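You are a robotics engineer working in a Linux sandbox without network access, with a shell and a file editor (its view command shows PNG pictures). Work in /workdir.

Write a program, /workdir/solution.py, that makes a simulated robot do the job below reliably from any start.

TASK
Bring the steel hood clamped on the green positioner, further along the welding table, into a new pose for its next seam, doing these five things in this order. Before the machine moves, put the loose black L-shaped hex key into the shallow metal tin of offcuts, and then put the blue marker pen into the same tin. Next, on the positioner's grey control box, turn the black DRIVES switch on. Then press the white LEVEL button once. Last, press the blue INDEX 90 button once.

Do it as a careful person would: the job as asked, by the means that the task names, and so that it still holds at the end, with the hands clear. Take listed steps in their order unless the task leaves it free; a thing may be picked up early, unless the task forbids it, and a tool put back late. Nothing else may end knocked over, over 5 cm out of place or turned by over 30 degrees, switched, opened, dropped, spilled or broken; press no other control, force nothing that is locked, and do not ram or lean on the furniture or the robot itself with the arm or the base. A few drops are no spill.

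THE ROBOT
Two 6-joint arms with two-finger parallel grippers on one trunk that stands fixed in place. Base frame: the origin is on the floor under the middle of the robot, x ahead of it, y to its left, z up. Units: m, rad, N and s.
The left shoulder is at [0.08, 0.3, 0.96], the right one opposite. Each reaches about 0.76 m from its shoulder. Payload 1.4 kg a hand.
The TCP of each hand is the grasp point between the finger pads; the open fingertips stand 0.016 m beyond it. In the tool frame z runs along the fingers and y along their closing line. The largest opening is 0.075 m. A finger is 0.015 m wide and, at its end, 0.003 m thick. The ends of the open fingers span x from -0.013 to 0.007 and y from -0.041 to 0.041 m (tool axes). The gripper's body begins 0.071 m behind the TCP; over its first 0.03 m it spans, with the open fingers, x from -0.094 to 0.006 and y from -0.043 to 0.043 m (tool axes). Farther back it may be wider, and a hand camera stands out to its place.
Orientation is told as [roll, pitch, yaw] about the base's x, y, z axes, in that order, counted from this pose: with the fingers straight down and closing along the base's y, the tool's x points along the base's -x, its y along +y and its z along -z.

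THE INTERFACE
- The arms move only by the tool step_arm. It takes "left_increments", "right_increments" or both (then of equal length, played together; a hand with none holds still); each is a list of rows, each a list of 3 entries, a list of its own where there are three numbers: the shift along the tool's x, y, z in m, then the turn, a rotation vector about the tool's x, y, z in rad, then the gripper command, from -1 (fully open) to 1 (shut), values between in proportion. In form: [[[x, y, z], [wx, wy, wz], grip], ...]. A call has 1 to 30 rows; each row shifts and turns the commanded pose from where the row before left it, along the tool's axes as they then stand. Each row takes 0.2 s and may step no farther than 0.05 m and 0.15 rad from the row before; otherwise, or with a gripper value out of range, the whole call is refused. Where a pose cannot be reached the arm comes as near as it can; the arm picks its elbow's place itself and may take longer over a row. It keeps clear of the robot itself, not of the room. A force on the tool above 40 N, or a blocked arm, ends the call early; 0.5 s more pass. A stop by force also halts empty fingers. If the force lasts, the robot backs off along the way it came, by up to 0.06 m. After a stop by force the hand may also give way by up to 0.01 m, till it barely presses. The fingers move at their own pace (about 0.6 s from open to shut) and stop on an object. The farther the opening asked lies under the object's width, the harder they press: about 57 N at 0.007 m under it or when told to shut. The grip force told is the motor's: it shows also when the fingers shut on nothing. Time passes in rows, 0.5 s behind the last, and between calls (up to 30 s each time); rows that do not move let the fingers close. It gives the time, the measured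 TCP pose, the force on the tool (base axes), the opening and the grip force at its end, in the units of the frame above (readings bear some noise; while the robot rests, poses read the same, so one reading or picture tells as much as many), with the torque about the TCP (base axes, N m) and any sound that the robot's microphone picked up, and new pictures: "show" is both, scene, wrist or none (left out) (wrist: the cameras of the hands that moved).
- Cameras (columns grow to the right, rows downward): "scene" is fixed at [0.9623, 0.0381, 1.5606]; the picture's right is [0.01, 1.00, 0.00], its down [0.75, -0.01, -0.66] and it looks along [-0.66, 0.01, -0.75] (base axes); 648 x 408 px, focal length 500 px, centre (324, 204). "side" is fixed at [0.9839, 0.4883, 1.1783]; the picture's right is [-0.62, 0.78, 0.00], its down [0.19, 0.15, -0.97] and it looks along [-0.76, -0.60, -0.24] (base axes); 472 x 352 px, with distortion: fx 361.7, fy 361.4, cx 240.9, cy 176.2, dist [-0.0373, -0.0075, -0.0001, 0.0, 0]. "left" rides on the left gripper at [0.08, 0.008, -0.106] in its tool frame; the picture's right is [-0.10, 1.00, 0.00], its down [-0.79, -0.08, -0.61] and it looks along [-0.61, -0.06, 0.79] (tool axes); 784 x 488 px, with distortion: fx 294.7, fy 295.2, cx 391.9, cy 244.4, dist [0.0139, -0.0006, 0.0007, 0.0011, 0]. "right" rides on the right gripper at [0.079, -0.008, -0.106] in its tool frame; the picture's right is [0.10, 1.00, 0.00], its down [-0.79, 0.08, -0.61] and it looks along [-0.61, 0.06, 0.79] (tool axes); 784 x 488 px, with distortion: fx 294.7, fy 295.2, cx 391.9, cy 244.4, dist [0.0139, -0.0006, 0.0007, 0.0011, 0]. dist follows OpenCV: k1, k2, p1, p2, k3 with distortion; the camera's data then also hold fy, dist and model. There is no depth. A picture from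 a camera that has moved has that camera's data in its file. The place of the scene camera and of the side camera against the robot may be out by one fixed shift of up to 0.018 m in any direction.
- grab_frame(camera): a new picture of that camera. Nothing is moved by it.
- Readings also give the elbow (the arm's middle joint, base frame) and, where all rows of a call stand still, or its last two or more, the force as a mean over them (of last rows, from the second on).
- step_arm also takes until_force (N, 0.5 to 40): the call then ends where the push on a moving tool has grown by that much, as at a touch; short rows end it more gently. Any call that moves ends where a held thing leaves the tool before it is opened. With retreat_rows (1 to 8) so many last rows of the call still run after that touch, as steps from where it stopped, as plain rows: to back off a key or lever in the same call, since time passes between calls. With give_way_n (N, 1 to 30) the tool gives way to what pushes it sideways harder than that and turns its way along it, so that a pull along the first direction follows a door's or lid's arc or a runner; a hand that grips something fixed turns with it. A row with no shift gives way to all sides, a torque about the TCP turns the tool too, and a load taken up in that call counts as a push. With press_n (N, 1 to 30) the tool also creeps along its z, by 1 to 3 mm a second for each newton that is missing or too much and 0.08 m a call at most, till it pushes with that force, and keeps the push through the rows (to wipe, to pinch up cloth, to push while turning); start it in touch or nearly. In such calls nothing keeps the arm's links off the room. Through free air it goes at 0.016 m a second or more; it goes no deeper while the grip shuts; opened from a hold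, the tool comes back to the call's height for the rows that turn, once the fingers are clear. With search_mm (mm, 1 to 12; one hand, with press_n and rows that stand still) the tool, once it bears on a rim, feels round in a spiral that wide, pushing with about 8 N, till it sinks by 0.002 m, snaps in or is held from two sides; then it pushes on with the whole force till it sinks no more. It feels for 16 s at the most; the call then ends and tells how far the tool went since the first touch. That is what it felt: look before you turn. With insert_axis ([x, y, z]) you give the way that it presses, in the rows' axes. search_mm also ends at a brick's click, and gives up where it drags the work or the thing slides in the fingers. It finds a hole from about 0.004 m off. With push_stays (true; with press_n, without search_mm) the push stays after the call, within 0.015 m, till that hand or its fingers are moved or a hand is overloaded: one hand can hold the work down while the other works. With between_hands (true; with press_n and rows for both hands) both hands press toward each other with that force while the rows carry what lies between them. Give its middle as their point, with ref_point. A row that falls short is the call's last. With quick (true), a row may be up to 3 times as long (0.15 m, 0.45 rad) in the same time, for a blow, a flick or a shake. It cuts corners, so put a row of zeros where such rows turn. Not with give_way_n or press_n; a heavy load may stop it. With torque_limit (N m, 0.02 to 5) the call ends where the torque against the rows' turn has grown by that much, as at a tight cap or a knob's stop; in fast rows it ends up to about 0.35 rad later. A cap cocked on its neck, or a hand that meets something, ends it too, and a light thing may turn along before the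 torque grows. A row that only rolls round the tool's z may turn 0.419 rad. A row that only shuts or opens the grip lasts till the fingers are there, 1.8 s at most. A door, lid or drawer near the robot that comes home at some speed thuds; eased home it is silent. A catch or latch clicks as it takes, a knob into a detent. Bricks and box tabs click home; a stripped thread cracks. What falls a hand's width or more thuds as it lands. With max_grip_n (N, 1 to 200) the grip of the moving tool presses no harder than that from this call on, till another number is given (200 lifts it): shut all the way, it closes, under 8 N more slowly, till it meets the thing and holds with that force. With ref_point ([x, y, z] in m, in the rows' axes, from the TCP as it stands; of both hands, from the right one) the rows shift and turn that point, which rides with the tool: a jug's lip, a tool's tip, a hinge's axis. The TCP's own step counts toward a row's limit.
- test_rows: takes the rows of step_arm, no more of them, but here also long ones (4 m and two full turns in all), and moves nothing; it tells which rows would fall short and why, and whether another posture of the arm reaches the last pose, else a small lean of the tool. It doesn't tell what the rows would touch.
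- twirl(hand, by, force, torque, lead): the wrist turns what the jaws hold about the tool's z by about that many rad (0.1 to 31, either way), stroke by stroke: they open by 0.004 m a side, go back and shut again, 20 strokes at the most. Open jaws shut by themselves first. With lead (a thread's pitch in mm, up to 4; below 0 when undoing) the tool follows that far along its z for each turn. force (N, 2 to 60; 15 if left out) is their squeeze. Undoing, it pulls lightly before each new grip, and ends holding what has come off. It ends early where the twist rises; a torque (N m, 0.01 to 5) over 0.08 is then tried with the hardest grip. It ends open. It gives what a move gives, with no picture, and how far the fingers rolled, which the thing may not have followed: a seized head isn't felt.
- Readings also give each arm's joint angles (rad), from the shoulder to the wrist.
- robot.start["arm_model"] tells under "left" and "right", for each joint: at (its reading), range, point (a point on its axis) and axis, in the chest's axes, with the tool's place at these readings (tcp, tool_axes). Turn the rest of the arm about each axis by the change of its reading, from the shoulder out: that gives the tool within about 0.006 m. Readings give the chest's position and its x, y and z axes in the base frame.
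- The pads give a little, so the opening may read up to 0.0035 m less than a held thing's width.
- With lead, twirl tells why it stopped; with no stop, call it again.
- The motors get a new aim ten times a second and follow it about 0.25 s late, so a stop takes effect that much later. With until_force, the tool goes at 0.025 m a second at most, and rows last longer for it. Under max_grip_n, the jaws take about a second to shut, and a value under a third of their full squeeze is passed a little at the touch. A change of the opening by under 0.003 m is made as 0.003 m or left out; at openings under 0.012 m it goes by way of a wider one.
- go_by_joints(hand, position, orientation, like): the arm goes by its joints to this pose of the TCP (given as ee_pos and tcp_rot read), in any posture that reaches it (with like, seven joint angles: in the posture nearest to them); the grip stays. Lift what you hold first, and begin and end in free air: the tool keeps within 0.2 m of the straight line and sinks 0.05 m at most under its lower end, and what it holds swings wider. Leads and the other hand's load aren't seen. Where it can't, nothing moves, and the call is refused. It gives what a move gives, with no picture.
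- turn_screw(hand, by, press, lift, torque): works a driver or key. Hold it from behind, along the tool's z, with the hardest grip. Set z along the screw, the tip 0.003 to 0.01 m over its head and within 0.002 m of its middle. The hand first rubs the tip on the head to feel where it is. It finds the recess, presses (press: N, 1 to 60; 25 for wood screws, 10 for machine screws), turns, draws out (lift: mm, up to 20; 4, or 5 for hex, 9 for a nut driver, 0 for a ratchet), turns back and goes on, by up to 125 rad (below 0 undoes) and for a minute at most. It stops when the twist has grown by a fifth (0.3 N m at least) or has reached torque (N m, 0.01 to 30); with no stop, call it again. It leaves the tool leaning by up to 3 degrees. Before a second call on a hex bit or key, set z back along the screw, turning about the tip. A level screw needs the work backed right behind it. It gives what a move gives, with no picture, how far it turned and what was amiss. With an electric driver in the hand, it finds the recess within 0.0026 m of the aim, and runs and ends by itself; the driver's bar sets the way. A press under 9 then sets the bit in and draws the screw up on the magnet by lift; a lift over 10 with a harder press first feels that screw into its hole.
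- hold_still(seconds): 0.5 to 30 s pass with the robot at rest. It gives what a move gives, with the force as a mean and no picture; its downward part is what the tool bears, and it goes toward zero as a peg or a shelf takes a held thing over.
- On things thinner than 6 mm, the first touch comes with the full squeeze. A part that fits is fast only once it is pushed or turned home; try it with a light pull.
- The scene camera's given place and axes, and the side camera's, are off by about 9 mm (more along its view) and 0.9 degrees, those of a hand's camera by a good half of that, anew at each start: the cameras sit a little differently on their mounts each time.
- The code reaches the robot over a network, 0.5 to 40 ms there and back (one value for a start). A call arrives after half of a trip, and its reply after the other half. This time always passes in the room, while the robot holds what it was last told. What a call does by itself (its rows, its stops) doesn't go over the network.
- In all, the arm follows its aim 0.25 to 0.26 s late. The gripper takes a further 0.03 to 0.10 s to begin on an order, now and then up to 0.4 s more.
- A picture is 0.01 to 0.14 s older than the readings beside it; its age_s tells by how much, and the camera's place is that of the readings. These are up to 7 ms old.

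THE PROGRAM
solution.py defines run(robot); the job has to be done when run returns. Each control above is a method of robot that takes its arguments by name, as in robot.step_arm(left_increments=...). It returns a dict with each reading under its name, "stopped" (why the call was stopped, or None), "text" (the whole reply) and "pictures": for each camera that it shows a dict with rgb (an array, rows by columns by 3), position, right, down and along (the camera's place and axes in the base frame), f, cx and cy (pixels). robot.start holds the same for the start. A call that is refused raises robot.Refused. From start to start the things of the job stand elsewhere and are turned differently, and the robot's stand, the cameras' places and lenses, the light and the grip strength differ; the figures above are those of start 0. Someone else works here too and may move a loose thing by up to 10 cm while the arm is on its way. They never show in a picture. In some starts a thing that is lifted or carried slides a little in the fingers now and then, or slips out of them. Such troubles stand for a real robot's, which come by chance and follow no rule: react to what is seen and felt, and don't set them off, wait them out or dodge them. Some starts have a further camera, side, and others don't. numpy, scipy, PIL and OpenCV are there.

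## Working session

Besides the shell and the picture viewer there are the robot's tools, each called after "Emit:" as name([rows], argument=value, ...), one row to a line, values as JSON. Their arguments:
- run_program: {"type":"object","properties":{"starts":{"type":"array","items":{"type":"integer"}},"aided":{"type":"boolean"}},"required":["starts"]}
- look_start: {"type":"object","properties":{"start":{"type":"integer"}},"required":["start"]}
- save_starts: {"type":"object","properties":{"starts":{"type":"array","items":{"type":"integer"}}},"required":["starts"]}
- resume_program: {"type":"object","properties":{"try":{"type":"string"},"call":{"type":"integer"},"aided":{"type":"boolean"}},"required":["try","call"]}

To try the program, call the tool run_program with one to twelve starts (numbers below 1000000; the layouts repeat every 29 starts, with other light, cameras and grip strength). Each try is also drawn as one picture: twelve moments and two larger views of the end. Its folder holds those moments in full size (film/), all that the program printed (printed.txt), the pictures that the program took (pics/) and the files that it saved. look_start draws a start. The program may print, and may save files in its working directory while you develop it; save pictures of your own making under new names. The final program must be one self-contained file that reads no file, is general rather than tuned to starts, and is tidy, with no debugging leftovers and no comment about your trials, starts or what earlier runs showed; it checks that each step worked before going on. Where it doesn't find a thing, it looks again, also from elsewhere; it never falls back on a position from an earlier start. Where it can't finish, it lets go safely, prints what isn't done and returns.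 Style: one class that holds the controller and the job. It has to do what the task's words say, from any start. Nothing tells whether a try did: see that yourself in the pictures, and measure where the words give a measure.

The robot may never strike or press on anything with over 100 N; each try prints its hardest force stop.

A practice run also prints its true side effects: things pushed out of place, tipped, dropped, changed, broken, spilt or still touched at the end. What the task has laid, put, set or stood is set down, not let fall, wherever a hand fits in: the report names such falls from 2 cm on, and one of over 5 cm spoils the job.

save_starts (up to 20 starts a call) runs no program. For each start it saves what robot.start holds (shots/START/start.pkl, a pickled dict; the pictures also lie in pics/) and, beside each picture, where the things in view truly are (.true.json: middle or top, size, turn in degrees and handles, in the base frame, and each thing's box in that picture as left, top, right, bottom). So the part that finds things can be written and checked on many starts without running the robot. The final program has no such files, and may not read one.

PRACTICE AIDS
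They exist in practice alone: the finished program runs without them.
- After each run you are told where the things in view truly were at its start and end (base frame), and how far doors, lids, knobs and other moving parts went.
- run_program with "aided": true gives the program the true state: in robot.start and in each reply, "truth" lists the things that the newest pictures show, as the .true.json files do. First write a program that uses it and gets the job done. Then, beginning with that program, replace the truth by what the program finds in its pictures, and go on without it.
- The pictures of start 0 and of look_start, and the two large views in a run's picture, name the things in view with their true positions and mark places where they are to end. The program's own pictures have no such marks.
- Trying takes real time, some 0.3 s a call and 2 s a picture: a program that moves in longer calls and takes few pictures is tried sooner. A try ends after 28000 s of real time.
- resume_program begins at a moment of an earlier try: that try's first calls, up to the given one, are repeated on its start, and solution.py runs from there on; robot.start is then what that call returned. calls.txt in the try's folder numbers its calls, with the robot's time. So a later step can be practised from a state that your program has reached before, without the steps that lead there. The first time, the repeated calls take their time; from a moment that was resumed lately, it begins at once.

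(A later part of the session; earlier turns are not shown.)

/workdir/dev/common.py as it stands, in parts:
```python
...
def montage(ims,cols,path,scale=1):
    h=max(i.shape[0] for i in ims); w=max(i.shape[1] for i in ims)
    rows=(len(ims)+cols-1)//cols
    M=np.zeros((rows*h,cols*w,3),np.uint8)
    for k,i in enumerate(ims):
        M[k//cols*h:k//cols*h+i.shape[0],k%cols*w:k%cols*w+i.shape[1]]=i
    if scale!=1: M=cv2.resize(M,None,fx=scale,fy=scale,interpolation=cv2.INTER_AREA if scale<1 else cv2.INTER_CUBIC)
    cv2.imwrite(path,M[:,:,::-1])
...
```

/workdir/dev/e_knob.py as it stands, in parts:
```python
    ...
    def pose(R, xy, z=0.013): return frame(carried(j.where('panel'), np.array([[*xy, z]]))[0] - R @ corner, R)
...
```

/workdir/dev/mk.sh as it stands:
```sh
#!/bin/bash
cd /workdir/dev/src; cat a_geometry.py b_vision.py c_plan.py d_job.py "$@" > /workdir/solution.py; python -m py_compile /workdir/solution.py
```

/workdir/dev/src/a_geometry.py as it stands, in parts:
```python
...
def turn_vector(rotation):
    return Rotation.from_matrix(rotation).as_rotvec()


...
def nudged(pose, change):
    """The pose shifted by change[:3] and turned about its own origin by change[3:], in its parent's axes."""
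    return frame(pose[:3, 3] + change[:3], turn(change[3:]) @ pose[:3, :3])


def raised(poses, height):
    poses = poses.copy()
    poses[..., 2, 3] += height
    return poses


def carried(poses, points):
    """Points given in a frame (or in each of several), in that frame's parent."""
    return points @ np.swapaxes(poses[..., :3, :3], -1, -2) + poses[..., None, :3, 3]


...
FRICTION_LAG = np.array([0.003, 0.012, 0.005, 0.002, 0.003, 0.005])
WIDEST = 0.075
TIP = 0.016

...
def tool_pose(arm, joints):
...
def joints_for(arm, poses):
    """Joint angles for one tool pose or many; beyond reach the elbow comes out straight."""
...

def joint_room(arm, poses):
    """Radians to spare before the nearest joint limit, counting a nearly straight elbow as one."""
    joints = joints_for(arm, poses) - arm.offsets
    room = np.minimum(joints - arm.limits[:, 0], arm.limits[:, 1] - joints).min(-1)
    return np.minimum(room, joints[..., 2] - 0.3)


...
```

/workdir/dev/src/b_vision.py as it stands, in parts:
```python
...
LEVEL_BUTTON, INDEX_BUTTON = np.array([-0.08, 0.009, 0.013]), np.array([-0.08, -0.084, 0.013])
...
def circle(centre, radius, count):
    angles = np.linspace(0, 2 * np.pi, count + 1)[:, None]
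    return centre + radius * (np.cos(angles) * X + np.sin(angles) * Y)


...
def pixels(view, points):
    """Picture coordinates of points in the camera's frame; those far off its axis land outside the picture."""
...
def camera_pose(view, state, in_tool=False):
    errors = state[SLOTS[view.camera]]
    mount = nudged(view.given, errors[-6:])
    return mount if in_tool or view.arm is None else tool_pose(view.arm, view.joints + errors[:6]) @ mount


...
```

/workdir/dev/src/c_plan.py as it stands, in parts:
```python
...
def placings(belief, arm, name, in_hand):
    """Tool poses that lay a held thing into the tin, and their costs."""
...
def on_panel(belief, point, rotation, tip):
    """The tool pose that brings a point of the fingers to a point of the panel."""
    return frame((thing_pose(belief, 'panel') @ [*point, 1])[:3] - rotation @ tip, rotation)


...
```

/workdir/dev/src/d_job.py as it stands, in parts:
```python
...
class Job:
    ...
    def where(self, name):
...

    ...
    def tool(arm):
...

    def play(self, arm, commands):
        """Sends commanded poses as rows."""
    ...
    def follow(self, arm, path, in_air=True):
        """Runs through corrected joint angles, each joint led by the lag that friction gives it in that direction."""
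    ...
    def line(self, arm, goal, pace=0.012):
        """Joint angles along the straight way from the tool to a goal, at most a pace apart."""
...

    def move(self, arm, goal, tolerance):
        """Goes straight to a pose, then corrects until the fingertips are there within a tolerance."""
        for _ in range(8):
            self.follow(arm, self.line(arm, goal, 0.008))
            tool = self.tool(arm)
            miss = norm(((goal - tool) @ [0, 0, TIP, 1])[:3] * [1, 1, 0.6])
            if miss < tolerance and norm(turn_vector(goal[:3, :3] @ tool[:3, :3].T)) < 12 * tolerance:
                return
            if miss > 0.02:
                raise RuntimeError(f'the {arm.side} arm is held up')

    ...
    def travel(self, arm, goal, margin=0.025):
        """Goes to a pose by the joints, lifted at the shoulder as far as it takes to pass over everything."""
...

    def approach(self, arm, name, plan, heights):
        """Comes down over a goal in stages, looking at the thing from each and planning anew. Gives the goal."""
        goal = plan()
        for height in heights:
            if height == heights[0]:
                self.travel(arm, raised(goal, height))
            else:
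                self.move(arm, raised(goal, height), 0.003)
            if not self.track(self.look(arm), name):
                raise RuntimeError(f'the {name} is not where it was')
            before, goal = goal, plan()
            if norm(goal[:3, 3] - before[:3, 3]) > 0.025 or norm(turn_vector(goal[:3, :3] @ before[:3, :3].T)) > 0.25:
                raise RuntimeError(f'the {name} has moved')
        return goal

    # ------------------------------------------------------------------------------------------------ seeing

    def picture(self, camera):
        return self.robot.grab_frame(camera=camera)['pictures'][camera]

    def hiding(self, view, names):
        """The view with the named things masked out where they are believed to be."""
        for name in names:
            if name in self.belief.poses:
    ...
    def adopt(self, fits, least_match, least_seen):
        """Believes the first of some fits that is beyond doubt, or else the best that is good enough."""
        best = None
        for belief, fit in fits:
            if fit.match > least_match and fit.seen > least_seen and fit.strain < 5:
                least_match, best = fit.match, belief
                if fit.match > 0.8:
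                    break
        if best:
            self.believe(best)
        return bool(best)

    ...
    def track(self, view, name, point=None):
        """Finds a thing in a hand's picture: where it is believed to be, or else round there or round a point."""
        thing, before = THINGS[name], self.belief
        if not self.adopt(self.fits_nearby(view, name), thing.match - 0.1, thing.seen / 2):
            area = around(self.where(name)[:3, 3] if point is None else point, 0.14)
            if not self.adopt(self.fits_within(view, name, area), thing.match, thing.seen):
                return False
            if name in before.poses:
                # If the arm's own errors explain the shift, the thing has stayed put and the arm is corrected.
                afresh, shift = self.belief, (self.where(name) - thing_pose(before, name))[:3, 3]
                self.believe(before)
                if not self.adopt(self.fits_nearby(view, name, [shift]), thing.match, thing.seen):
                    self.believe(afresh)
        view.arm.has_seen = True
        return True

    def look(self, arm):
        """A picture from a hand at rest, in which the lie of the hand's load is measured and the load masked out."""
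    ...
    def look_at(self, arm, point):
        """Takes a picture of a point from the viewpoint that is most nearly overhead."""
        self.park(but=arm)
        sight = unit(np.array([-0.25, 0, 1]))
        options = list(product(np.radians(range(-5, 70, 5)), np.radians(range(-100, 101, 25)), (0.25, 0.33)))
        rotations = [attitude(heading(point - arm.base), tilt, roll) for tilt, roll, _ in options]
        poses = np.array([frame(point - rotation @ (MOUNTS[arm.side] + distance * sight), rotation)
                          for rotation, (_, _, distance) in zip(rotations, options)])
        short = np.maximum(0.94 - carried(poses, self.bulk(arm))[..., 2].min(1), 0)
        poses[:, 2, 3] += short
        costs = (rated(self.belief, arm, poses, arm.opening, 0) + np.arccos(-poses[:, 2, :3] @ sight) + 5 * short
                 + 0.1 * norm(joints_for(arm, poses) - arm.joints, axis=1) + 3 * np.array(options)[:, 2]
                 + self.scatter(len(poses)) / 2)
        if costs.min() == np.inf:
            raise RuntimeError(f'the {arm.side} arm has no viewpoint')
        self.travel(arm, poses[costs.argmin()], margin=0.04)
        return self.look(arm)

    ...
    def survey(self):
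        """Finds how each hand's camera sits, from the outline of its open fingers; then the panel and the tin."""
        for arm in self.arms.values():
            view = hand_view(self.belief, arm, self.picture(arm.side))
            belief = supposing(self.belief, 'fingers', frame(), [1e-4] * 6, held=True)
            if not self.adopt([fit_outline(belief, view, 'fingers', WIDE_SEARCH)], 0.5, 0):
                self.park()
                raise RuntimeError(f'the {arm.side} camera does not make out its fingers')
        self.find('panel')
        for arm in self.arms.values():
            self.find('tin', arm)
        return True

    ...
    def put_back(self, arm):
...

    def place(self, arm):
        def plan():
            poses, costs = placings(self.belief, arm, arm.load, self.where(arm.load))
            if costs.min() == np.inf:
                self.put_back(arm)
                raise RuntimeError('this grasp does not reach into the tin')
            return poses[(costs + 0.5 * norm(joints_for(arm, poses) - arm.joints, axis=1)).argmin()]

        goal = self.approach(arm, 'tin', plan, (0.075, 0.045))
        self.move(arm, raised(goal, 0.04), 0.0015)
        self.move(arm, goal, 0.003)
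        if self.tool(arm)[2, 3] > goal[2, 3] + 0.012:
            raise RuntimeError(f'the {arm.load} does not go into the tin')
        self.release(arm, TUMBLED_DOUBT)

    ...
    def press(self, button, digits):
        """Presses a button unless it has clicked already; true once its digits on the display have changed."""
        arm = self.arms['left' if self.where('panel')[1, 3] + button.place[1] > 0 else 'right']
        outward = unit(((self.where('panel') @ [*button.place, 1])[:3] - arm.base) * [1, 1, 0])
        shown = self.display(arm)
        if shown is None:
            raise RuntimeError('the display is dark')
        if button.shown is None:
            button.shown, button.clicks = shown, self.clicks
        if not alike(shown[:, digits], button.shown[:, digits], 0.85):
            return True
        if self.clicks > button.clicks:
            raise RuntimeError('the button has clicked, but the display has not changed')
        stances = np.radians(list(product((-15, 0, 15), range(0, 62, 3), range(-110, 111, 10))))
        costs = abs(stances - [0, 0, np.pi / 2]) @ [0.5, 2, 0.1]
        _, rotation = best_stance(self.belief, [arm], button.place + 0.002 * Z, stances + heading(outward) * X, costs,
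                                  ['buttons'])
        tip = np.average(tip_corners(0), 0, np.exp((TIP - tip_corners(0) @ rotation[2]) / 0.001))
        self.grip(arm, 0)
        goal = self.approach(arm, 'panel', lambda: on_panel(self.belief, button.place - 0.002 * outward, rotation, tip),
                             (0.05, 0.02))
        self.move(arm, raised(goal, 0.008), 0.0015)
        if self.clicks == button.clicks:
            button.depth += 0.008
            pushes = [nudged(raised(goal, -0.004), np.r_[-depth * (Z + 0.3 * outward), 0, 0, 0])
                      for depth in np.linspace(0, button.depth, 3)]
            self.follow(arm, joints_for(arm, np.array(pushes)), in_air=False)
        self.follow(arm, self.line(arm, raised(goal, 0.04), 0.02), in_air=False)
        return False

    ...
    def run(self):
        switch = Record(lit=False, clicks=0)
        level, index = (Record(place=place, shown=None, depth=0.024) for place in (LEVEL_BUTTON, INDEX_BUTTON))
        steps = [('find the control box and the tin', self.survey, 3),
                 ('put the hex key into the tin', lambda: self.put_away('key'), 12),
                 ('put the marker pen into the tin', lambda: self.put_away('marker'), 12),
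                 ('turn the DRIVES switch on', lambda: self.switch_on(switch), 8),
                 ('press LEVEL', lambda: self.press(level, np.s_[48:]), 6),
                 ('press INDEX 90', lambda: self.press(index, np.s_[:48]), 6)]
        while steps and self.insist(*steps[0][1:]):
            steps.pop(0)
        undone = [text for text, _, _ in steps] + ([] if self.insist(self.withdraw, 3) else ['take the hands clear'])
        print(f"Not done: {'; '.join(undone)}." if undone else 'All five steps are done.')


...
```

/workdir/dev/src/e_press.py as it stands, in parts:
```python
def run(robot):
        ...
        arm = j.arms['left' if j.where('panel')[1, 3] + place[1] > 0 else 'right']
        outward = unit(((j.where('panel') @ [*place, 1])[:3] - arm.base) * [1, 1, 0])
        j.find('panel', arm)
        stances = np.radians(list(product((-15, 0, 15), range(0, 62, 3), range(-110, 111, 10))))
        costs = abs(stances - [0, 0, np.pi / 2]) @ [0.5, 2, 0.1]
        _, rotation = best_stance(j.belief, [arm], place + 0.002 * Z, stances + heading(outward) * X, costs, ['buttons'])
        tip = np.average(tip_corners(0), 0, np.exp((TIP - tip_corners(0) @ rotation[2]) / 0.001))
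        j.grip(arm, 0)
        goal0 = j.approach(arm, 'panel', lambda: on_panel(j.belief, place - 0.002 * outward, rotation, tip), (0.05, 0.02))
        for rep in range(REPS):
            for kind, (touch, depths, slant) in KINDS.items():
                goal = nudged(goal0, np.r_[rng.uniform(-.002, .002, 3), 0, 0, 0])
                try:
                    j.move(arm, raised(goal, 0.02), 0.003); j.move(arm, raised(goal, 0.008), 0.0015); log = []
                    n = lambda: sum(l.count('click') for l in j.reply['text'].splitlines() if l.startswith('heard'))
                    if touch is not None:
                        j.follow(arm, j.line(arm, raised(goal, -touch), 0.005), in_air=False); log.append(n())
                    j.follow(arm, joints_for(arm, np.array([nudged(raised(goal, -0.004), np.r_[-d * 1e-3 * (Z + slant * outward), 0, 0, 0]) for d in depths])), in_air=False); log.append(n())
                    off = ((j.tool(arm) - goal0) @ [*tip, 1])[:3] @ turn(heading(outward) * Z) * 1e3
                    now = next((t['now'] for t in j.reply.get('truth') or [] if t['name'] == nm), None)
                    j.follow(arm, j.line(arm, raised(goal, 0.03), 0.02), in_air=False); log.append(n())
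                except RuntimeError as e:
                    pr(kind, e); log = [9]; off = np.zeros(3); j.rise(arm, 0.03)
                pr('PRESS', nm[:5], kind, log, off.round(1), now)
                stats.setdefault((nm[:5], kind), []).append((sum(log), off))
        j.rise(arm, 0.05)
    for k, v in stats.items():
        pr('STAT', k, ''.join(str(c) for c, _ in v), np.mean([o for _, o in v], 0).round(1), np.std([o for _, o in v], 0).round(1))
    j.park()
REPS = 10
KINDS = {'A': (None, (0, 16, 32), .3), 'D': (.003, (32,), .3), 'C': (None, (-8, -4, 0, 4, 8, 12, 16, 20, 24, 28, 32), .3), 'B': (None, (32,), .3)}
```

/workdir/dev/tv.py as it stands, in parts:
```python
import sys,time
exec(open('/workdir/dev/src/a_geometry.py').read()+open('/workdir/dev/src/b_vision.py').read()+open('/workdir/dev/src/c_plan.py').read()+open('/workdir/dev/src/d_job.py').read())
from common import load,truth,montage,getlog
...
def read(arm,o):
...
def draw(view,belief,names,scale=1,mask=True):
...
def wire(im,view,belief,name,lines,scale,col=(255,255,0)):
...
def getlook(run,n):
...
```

```bash
cd /workdir/dev; grep -h "PRESS\|  L " ../runs/017*/trace.txt | paste - - ; cat > t16.py <<'E'
from tv import *
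import re
ims=[]
for l in open('/workdir/runs/017_start8/trace.txt'):
    if l.startswith('  L '):
        n,o=map(int,l.split()[1:3]); L=getlook('017_start8',n); S=4
        im=cv2.resize(np.clip(L.picture['rgb']*1.3,0,255).astype(np.uint8),None,fx=S,fy=S,interpolation=cv2.INTER_CUBIC)
        u=pixels(L.view,carried(inv(camera_pose(L.view,L.belief.mean,True)),np.array([[0,0,TIP]])))[0]
        wire(im,L.view,L.belief,'panel',[circle(LEVEL_BUTTON*[1,1,0]+.008*Z,.0135,30)],S)
        c=cv2.getRectSubPix(im,(330,330),tuple(((u+.5)*S).tolist())); cv2.putText(c,str(o),(5,25),0,.8,(255,255,0),2); ims.append(c)
montage(ims,4,'z.png')
E
python t16.py
```

```text
  L 11 -8 [5.4, 4.4, 4.9]	PRESS LEVEL C [1, 0] [-6.6 -0.3 -5.8] 0.004
  L 12 -6 [1.4, 2.4, 5.1]	PRESS LEVEL C [1, 0] [-4.5 -0.2 -5.6] 0.004
  L 13 -4 [3.5, 2.0, 6.0]	PRESS LEVEL C [1, 0] [-3.2  0.4 -5.2] 0.004
  L 14 -2 [0.6, 0.1, 5.8]	PRESS LEVEL C [1, 0] [-1.8  0.2 -5.5] 0.004
  L 15 0 [3.7, 2.9, 5.9]	PRESS LEVEL C [1, 0] [ 1.8 -1.1 -5. ] 0.004
  L 16 2 [2.8, 2.4, 4.5]	PRESS LEVEL C [1, 0] [ 3.6  0.4 -4.8] 0.004
  L 17 4 [3.6, 3.6, 5.1]	PRESS LEVEL C [1, 0] [ 6.8  0.7 -6.1] 0.004
  L 18 6 [5.2, 3.3, -0.4]	PRESS LEVEL C [0, 0] [ 6.8 -0.8 -1.6] 0.0002
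```

View /workdir/dev/z.png

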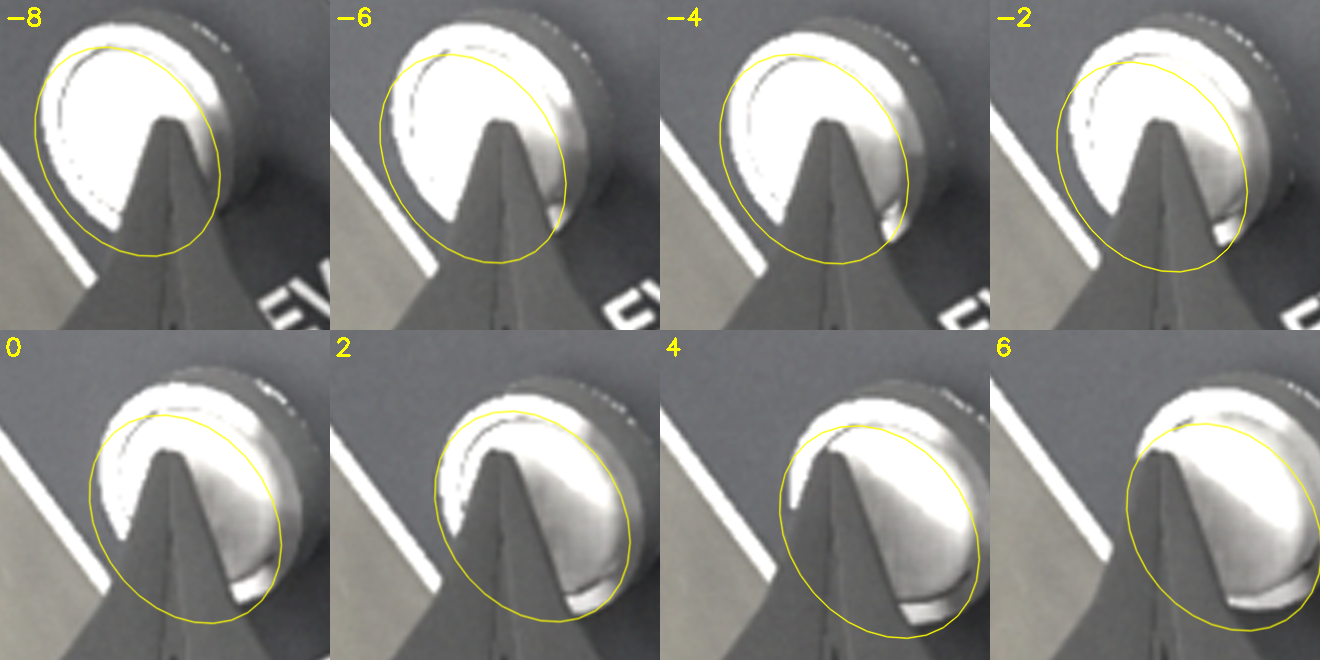

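```bash
cd /workdir/dev; python - <<'E'
p='src/a_geometry.py'; s=open(p).read()
s=s.replace("WIDEST = 0.075\n","STIFFNESS = np.array([80, 80, 80, 40, 10, 10])\nWIDEST = 0.075\n")
s=s.replace("def joint_room(arm, poses):",'''def wind_up(arm, joints, tip, force):
    """How far the soft joints must be commanded on for a point of the tool to push with a force."""
    places = np.array([(tool_pose(arm, joints + step) @ [*tip, 1])[:3] for step in 1e-5 * np.eye(7, 6, -1)])
    return (places[1:] - places[0]) @ force / 1e-5 / STIFFNESS


def joint_room(arm, poses):''')
open(p,'w').write(s)
s=open('src/e_press.py').read()
i=s.index("                    j.move(arm, raised(goal, 0.02)"); k=s.index("                    off = ")
s=s[:i]+'''                    j.move(arm, nudged(goal, np.r_[0.02 * (Z + 0.3 * outward), 0, 0, 0]), 0.003); j.move(arm, nudged(goal, np.r_[0.008 * (Z + 0.3 * outward), 0, 0, 0]), 0.0015); log = []
                    n = lambda: sum(l.count('click') for l in j.reply['text'].splitlines() if l.startswith('heard'))
                    q0, dq = joints_for(arm, arm.command), wind_up(arm, arm.joints, tip, -Z - slant * outward)
                    j.play(arm, [tool_pose(arm, q0 + f * dq) for f in depths]); log.append(n()); F = j.reply[arm.side + '_wrist_force']
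'''+s[k:]
s=s.replace("off.round(1), now)","off.round(1), now, F)").replace("place - 0.002 * outward","place - 0.003 * outward")
s=s[:s.index("REPS = 10")]+"REPS = 12\nKINDS = {'T12': (None, range(1, 13), 0), 'T15': (None, np.arange(1.5, 15.1, 1.5), 0), 'T9': (None, range(1, 10), 0)}\n"
open('src/e_press3.py','w').write(s)
E
./mk.sh x_debug.py e_press3.py
```

```text
(no output)
```

Emit:
run_program(starts=[8,9], aided=true)

```text
start 8: the program ran to its end; ended at 567 s after 425 calls; force stops 0; side effects: none; picture: runs/018_start8/film.png
truly, at the start (base frame, m): hex key middle [0.393, -0.255, 0.802], turned 1.0 degrees; offcut tin middle [0.444, -0.003, 0.822], turned 6.0 degrees; marker pen middle [0.343, 0.126, 0.809], turned 11.0 degrees; drives switch middle [0.676, -0.036, 0.875], turned to 0.0 degrees (shut 0.0, open 90.0); LEVEL button middle [0.596, -0.027, 0.871], slid to -0.0 (shut 0.0, open 0.004); INDEX 90 button middle [0.596, -0.12, 0.871], slid to -0.0 (shut 0.0, open 0.004); TURN button middle [0.596, -0.257, 0.871], slid to -0.0 (shut 0.0, open 0.004); pliers middle [0.602, 0.333, 0.808], turned 12.0 degrees; TILT - button middle [0.596, -0.213, 0.871], slid to -0.0 (shut 0.0, open 0.004); TILT + button middle [0.596, -0.166, 0.871], slid to -0.0 (shut 0.0, open 0.004); steel offcut middle [0.421, -0.029, 0.807], turned -1.0 degrees; red emergency stop button middle [0.687, -0.242, 0.893], slid to 0.0 (shut 0.0, open 0.008); steel offcut middle [0.467, 0.023, 0.807], turned 30.0 degrees; steel offcut middle [0.413, 0.012, 0.807], turned -3.0 degrees; steel offcut middle [0.475, -0.018, 0.807], turned -13.0 degrees; WELD POS button middle [0.596, -0.073, 0.871], slid to -0.0 (shut 0.0, open 0.004)
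truly, at the end (base frame, m): hex key middle [0.393, -0.255, 0.802], turned 1.0 degrees; offcut tin middle [0.444, -0.003, 0.822], turned 6.0 degrees; marker pen middle [0.343, 0.126, 0.809], turned 11.0 degrees; drives switch middle [0.676, -0.036, 0.875], turned to 0.0 degrees (shut 0.0, open 90.0); LEVEL button middle [0.596, -0.027, 0.871], slid to -0.0 (shut 0.0, open 0.004); INDEX 90 button middle [0.596, -0.12, 0.871], slid to -0.0 (shut 0.0, open 0.004); pliers middle [0.602, 0.333, 0.808], turned 12.0 degrees; TURN button middle [0.596, -0.257, 0.871], slid to -0.0 (shut 0.0, open 0.004); TILT - button middle [0.596, -0.213, 0.871], slid to -0.0 (shut 0.0, open 0.004)
truly, parts that move: drives switch turns from 0 (shut) to 90 (open) degrees: 0 at the start, 0 to 0 on the way, 0 at the end; LEVEL button slides from 0 (shut) to 4 (open) mm: -0 at the start, -0 to 4 on the way, -0 at the end; INDEX 90 button slides from 0 (shut) to 4 (open) mm: -0 at the start, -0 to 4 on the way, -0 at the end; TURN button slides from 0 (shut) to 4 (open) mm: -0 at the start, -0 to -0 on the way, -0 at the end; TILT - button slides from 0 (shut) to 4 (open) mm: -0 at the start, -0 to -0 on the way, -0 at the end; TILT + button slides from 0 (shut) to 4 (open) mm: -0 at the start, -0 to -0 on the way, -0 at the end; red emergency stop button slides from 0 (shut) to 8 (open) mm: 0 at the start, 0 to 0 on the way, 0 at the end; WELD POS button slides from 0 (shut) to 4 (open) mm: -0 at the start, -0 to -0 on the way, -0 at the end

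start 9: the program ran to its end; ended at 557 s after 432 calls; force stops 0; side effects: none; picture: runs/018_start9/film.png
truly, at the start (base frame, m): hex key middle [0.455, -0.179, 0.802], turned -134.0 degrees; offcut tin middle [0.372, 0.02, 0.822], turned 25.0 degrees; marker pen middle [0.282, 0.209, 0.809], turned -76.0 degrees; drives switch middle [0.626, -0.086, 0.875], turned to 0.0 degrees (shut 0.0, open 90.0); LEVEL button middle [0.546, -0.077, 0.871], slid to -0.0 (shut 0.0, open 0.004); INDEX 90 button middle [0.546, -0.17, 0.871], slid to -0.0 (shut 0.0, open 0.004); TURN button middle [0.546, -0.307, 0.871], slid to -0.0 (shut 0.0, open 0.004); TILT - button middle [0.546, -0.262, 0.871], slid to -0.0 (shut 0.0, open 0.004); TILT + button middle [0.546, -0.216, 0.871], slid to -0.0 (shut 0.0, open 0.004); pliers middle [0.552, 0.283, 0.808], turned 12.0 degrees; WELD POS button middle [0.546, -0.123, 0.871], slid to -0.0 (shut 0.0, open 0.004); red emergency stop button middle [0.637, -0.292, 0.893], slid to 0.0 (shut 0.0, open 0.008); steel offcut middle [0.385, 0.052, 0.807], turned 49.0 degrees; steel offcut middle [0.338, 0.025, 0.807], turned 15.0 degrees; steel offcut middle [0.406, 0.015, 0.807], turned 5.0 degrees; steel offcut middle [0.359, -0.012, 0.807], turned 18.0 degrees
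truly, at the end (base frame, m): hex key middle [0.455, -0.179, 0.802], turned -134.0 degrees; offcut tin middle [0.372, 0.02, 0.822], turned 25.0 degrees; marker pen middle [0.282, 0.209, 0.809], turned -76.0 degrees; drives switch middle [0.626, -0.086, 0.875], turned to 0.0 degrees (shut 0.0, open 90.0); LEVEL button middle [0.546, -0.077, 0.871], slid to -0.0 (shut 0.0, open 0.004); INDEX 90 button middle [0.546, -0.17, 0.871], slid to -0.0 (shut 0.0, open 0.004); TURN button middle [0.546, -0.307, 0.871], slid to -0.0 (shut 0.0, open 0.004); TILT - button middle [0.546, -0.262, 0.871], slid to -0.0 (shut 0.0, open 0.004); TILT + button middle [0.546, -0.216, 0.871], slid to -0.0 (shut 0.0, open 0.004); pliers middle [0.552, 0.283, 0.808], turned 12.0 degrees; copper gas nozzle middle [0.568, 0.607, 0.817], turned -135.0 degrees; red emergency stop button middle [0.637, -0.292, 0.893], slid to 0.0 (shut 0.0, open 0.008); WELD POS button middle [0.546, -0.123, 0.871], slid to -0.0 (shut 0.0, open 0.004)
truly, parts that move: drives switch turns from 0 (shut) to 90 (open) degrees: 0 at the start, 0 to 0 on the way, 0 at the end; LEVEL button slides from 0 (shut) to 4 (open) mm: -0 at the start, -0 to 4 on the way, -0 at the end; INDEX 90 button slides from 0 (shut) to 4 (open) mm: -0 at the start, -0 to 4 on the way, -0 at the end; TURN button slides from 0 (shut) to 4 (open) mm: -0 at the start, -0 to -0 on the way, -0 at the end; TILT - button slides from 0 (shut) to 4 (open) mm: -0 at the start, -0 to -0 on the way, -0 at the end; TILT + button slides from 0 (shut) to 4 (open) mm: -0 at the start, -0 to -0 on the way, -0 at the end; WELD POS button slides from 0 (shut) to 4 (open) mm: -0 at the start, -0 to -0 on the way, -0 at the end; red emergency stop button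 slides from 0 (shut) to 8 (open) mm: 0 at the start, 0 to 0 on the way, 0 at the end
```

```bash
cd /workdir; grep -h STAT runs/018*/trace.txt; grep -h PRESS runs/018*/trace.txt | grep -v "\[1, 0\]" | head -12; echo;  grep -h PRESS runs/018_start8/trace.txt | head -9
```

```text
STAT ('LEVEL', 'T12') 111111111111 [-3.8  2.1 -6.8] [2.1 1.5 0.3]
STAT ('LEVEL', 'T15') 111111111111 [-4.5  2.2 -7.4] [2.3 1.4 0.3]
STAT ('LEVEL', 'T9') 111111111111 [-3.1  1.6 -5.8] [1.9 1.2 0.3]
STAT ('INDEX', 'T12') 111111111111 [-2.1  2.3 -5.2] [1.6 1.4 0.4]
STAT ('INDEX', 'T15') 111111111111 [-3.5  3.2 -5.7] [2.  1.2 0.3]
STAT ('INDEX', 'T9') 111111111111 [-1.8  1.9 -4.3] [1.  1.2 0.2]
STAT ('LEVEL', 'T12') 111111111111 [-3.1  3.6 -6.1] [2.  1.4 0.3]
STAT ('LEVEL', 'T15') 111111111111 [-3.1  4.  -6.8] [2.6 1.8 0.4]
STAT ('LEVEL', 'T9') 111111111111 [-2.6  3.  -5.1] [2.6 1.3 0.4]
STAT ('INDEX', 'T12') 111111111111 [-2.9  4.3 -5.6] [2.6 1.4 0.4]
STAT ('INDEX', 'T15') 111111111111 [-3.3  4.  -6.2] [2.2 1.7 0.3]
STAT ('INDEX', 'T9') 111111111111 [-2.2  4.1 -4.1] [1.7 1.5 0.7]

PRESS LEVEL T12 [1, 0] [-1.3  4.  -6.6] 0.004 [-6.0, -3.3, 8.8]
PRESS LEVEL T15 [1, 0] [-0.3 -0.9 -7.6] 0.004 [-0.8, -0.7, 14.8]
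PRESS LEVEL T9 [1, 0] [-1.1  2.2 -5.4] 0.004 [-1.2, -1.0, 4.4]
PRESS LEVEL T12 [1, 0] [-6.8  3.8 -6.7] 0.004 [-4.5, -3.4, 7.3]
PRESS LEVEL T15 [1, 0] [ 0.   2.9 -7.7] 0.004 [-0.8, -0.7, 16.0]
PRESS LEVEL T9 [1, 0] [-3.7  0.9 -5.8] 0.004 [-7.8, -5.1, 3.8]
PRESS LEVEL T12 [1, 0] [-5.7  0.4 -6.7] 0.004 [1.0, 0.8, 10.5]
PRESS LEVEL T15 [1, 0] [-7.2  3.7 -7.6] 0.004 [-2.1, -1.3, 13.0]
PRESS LEVEL T9 [1, 0] [-0.9  1.  -5.3] 0.004 [0.6, 1.2, 7.2]
```

```bash
cd /workdir/dev; cat > ed.py <<'E'
def sub(s,a,b):
    assert s.count(a)==1,(s.count(a),a); return s.replace(a,b)
def between(s,a,b,new):
    i=s.index(a); j=s.index(b,i); return s[:i]+new+s[j:]
E
python - <<'E'
from ed import *
p='src/d_job.py'; s=open(p).read()
s=between(s,"        goal = self.approach(arm, 'panel', lambda: on_panel(self.belief, button.place","        return False\n\n    # ---",'''        goal = self.approach(arm, 'panel', lambda: on_panel(self.belief, button.place, rotation, tip), (0.05, 0.025))
        per_newton = wind_up(arm, joints_for(arm, goal), tip, -Z)
        self.move(arm, tool_pose(arm, joints_for(arm, goal) - 2 * per_newton), 0.0015)
        if self.clicks == button.clicks:
            # One slow, steadily growing push straight down, so that the button neither bounces nor sheds the finger.
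            start = joints_for(arm, arm.command)
            self.play(arm, [tool_pose(arm, start + force * per_newton) for force in range(1, button.force + 1)])
            button.force += 2
        self.follow(arm, self.line(arm, raised(goal, 0.04), 0.02), in_air=False)
''')
s=sub(s,"depth=0.024","force=13")
s=sub(s,'''            if fit.match > least_match and fit.seen > least_seen and fit.strain < 5:
                least_match, best = fit.match, belief
                if fit.match > 0.8:
                    break
''','''            worth = fit.match * min(fit.seen / least_seen, 1) ** 2
            if worth > least_match and fit.strain < 5:
                least_match, best = worth, belief
                if worth > 0.8:
                    break
''')
s=sub(s,"WIDE_SEARCH)], 0.5, 0)","WIDE_SEARCH)], 0.5, 1)")
s=sub(s,"thing.match - 0.1, thing.seen / 2)","thing.match - 0.1, 0.6 * thing.seen)")
s=sub(s,"np.array([-0.25, 0, 1])","np.array([-0.28, 0, 1])")
s=sub(s,"(0.25, 0.33)","(0.28, 0.35)")
s=between(s,"    def approach(self","    # ------------------------------------------------------------------------------------------------ seeing",'''    def approach(self, arm, name, plan, heights):
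        """Comes down over a goal in stages, looking at the thing from each and planning anew. Gives the goal."""
        goal = plan()
        for height in heights:
            if height == heights[0]:
                self.travel(arm, raised(goal, height))
            else:
                self.move(arm, raised(goal, height), 0.003)
            if not self.track(self.look(arm), name):
                raise RuntimeError(f'the {name} is not where it was')
            before, goal = goal, plan()
            if norm(goal[:3, 3] - before[:3, 3]) > 0.025 or angle_between(goal, before) > 0.3:
                raise RuntimeError(f'the {name} lies otherwise than planned for')
        return goal

''')
s=sub(s,"norm(turn_vector(goal[:3, :3] @ tool[:3, :3].T)) < 12 * tolerance","angle_between(goal, tool) < 12 * tolerance")
s=between(s,"    def place(self, arm):","        goal = self.approach(arm, 'tin'",'''    def place(self, arm):
        def plan():
            poses, costs = placings(self.belief, arm, arm.load, self.where(arm.load))
            if costs.min() == np.inf:
                self.put_back(arm)
                raise RuntimeError('this grasp does not reach into the tin')
            turning = angle_between(poses, self.tool(arm))
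            return poses[(costs + 0.3 * turning + np.where(turning > 0.2, 0.8, 2 * turning)).argmin()]

''')
open(p,'w').write(s)
p='src/a_geometry.py'; s=open(p).read()
s=sub(s,"def raised(",'''def angle_between(poses, pose):
    return norm(turn_vector(poses[..., :3, :3] @ pose[:3, :3].T), axis=-1)


def raised(''')
open(p,'w').write(s)
E
cat > t13.py <<'E'
from tv import *
ims=[]
for run,n,name in [('015_start3',9,'key'),('015_start1',17,'key'),('015_start1',18,'key'),('015_start1',21,'key')]:
    L=getlook(run,n); B=getlook(run,n+1).belief
    if name not in B.poses: im=cv2.resize(L.picture['rgb'],None,fx=2,fy=2)
    else: im=draw(L.view,B,[name],2,mask=False)
    ims.append(im[:600,450:1110])
montage(ims,2,'z.png',.9)
E
python t13.py; grep "L1[5-9] key\|L2[0-3] key" ../runs/015_start1/trace.txt | cut -c1-150
```

```text
   ok L15 key n5 seen 1.00 match 0.74 strain 0.2 [ 480.6 -203.6  802.5] [  0.   0. 138.] ([0.47, -0.211, 0.802], 138.0) 0.6s
   ok L16 key n15 seen 1.00 match 0.79 strain 0.9 [ 482.9 -204.9  802.5] [  0.   0. 139.] ([0.47, -0.211, 0.802], 138.0) 0.3s
   ok L17 key n15 seen 1.00 match 0.75 strain 0.8 [ 482.  -205.5  802.5] [  0.   0. 138.] ([0.47, -0.211, 0.802], 138.0) 0.4s
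   ok L18 key(held) n15 seen 0.57 match 0.62 strain 1.9 [ -9.9 -18.1  21.7] [-177.   15.   -0.] ([0.472, -0.21, 0.875], 139.0) 0.2s
   ok L19 key(held) n1 seen 0.60 match 0.90 strain 2.0 [  1.4 -15.4  19.4] [-178.   33.    1.] ([0.321, 0.056, 0.893], -116.0) 0.0s
   ok L20 key(held) n1 seen 0.59 match 0.91 strain 0.4 [  1.1 -15.3  17.8] [-178.   32.    1.] ([0.298, 0.061, 0.966], -59.0) 0.0s
   ok L21 key(held) n15 seen 0.61 match 0.51 strain 0.6 [  4.9 -15.3  16.2] [180.  36.  -1.] ([0.323, 0.065, 0.891], -87.0) 0.2s
   ok L22 key(held) n15 seen 0.58 match 0.74 strain 0.6 [  0.9 -15.5  17.7] [-178.   32.    1.] ([0.326, 0.071, 0.865], -89.0) 0.2s
   ok L23 key n1 seen 1.00 match 0.85 strain 0.6 [337.6  70.9 814.7] [ -0.   2. -87.] ([0.325, 0.066, 0.812], -87.0) 0.0s
```

View /workdir/dev/z.png

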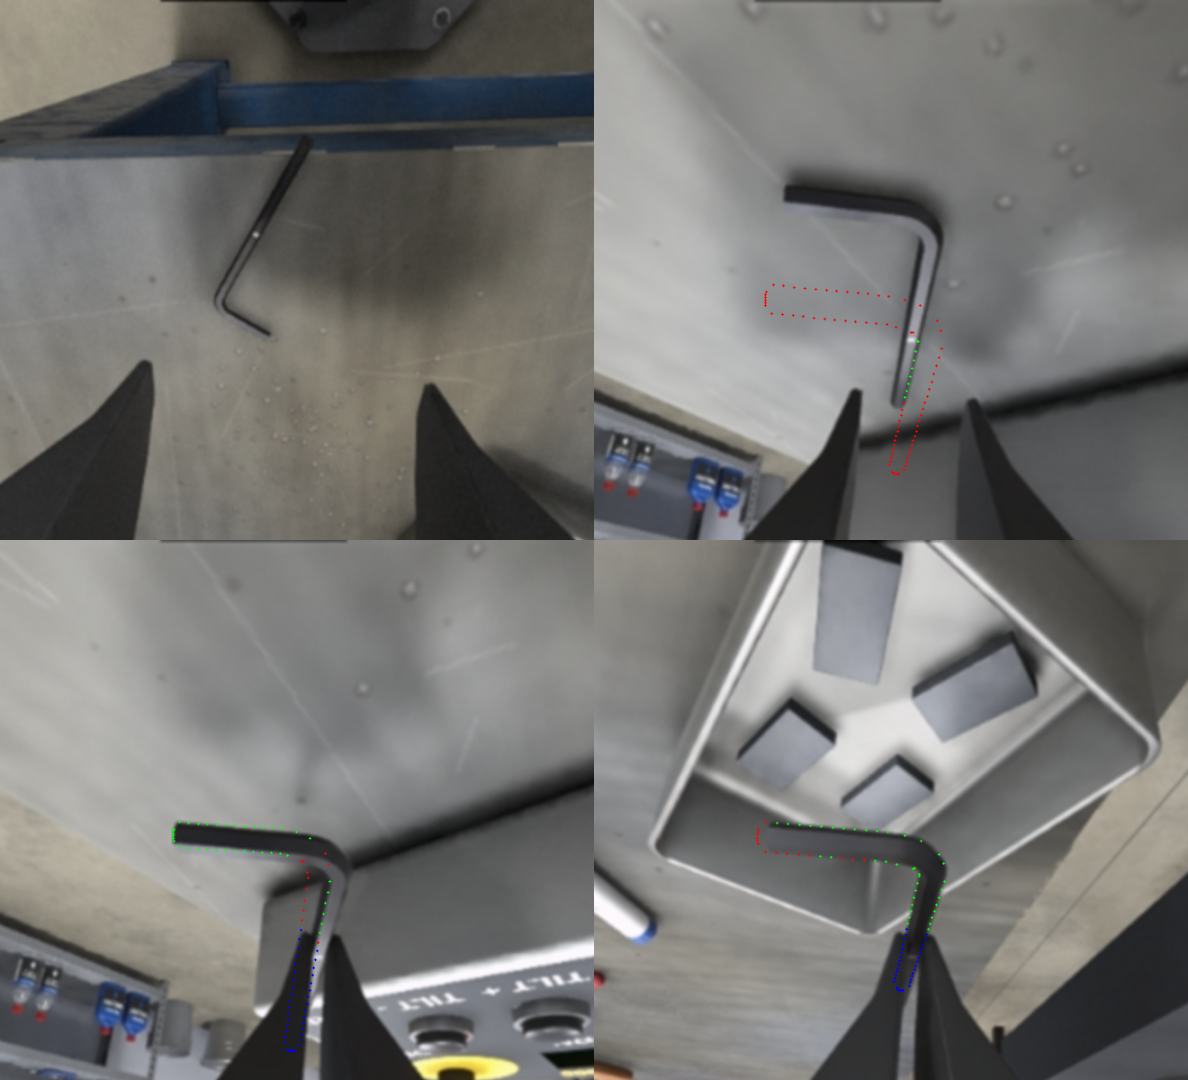

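```bash
cd /workdir; ls; ls dev dev/src; wc -l dev/src/*; cat dev/mk.sh; cat dev/ed.py; cat dev/brief.py
```

```text
__pycache__
dev
pics
runs
shots
solution.py
start0
dev:
V.pkl
V2.pkl
ba.py
ba2.py
brief.py
c_control_old.py
cal.py
common.py
e_knob.py
e_knob2.py
e_knob3.py
e_probe.py
ed.py
ev.pkl
ev.py
ev2.py
exp_base.py
exp_lib.py
fing.py
keep.pkl
kin.py
knobv.py
lag.py
lag2.py
lag3.py
m0.png
m1.png
m2.png
mk.sh
o1.txt
o2.txt
objv.py
reach.py
src
stiff.py
t1.py
t10.py
t11.py
t12.py
t13.py
t14.py
t15.py
t16.py
t2.py
t3.py
t4.py
t5.py
t6.py
t7.py
t8.py
t9.py
tv.py
z.png
z2.png

dev/src:
a_geometry.py
b_vision.py
c_plan.py
d_job.py
e_press.py
e_press2.py
e_press3.py
x_debug.py
  146 dev/src/a_geometry.py
  314 dev/src/b_vision.py
  148 dev/src/c_plan.py
  495 dev/src/d_job.py
   36 dev/src/e_press.py
   37 dev/src/e_press2.py
   35 dev/src/e_press3.py
   69 dev/src/x_debug.py
 1280 total
#!/bin/bash
cd /workdir/dev/src; cat a_geometry.py b_vision.py c_plan.py d_job.py "$@" > /workdir/solution.py; python -m py_compile /workdir/solution.py
def sub(s,a,b):
    assert s.count(a)==1,(s.count(a),a); return s.replace(a,b)
def between(s,a,b,new):
    i=s.index(a); j=s.index(b,i); return s[:i]+new+s[j:]
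import sys,re,glob
for d in sys.argv[1:]:
  for f in sorted(glob.glob(f'/workdir/runs/{d}*/trace.txt')):
    out=[]; last=None
    for l in open(f):
        l=l.rstrip()
        m=re.match(r'\s+(ok|NO) L(\d+) (\S+) n(\d+) seen (\S+) match (\S+) strain (\S+)',l)
        if m:
            ok,L,name,n,seen,match,strain=m.groups()
            if ok=='ok': last=L
            if ok=='NO' or float(match)<0.66 or float(strain)>3.5 or int(n)>15: out.append(f'{ok}L{L}:{name},n{n},s{seen},m{match},{strain}')
        elif 'heard' in l or 'stop' in l.lower(): out.append(l.strip()[:120])
        elif l.startswith('>>>'): out.append(l)
        elif 'touch' in l: out.append(re.sub(r'\s+',' ',l.strip()))
        elif ' pick ' in l: out.append(re.sub(r'\[.*?\] ','',re.sub(r'\s+',' ',l),count=1))
        elif re.search('switch_on|put_back',l): out.append(l.split()[0]+' '+l.split()[1])
        elif re.match(r'\s+move x([5-9])',l): out.append(re.sub(r'\s+',' ',l.strip()))
        elif 'ptp' in l and 35<float(l.split()[1])<150: out.append(l.strip())
        elif 'alike' in l and 0.6<float(l.split()[1])<0.985: out.append(l.strip())
    print(f.split('/')[3],' | '.join(out)); print()
```

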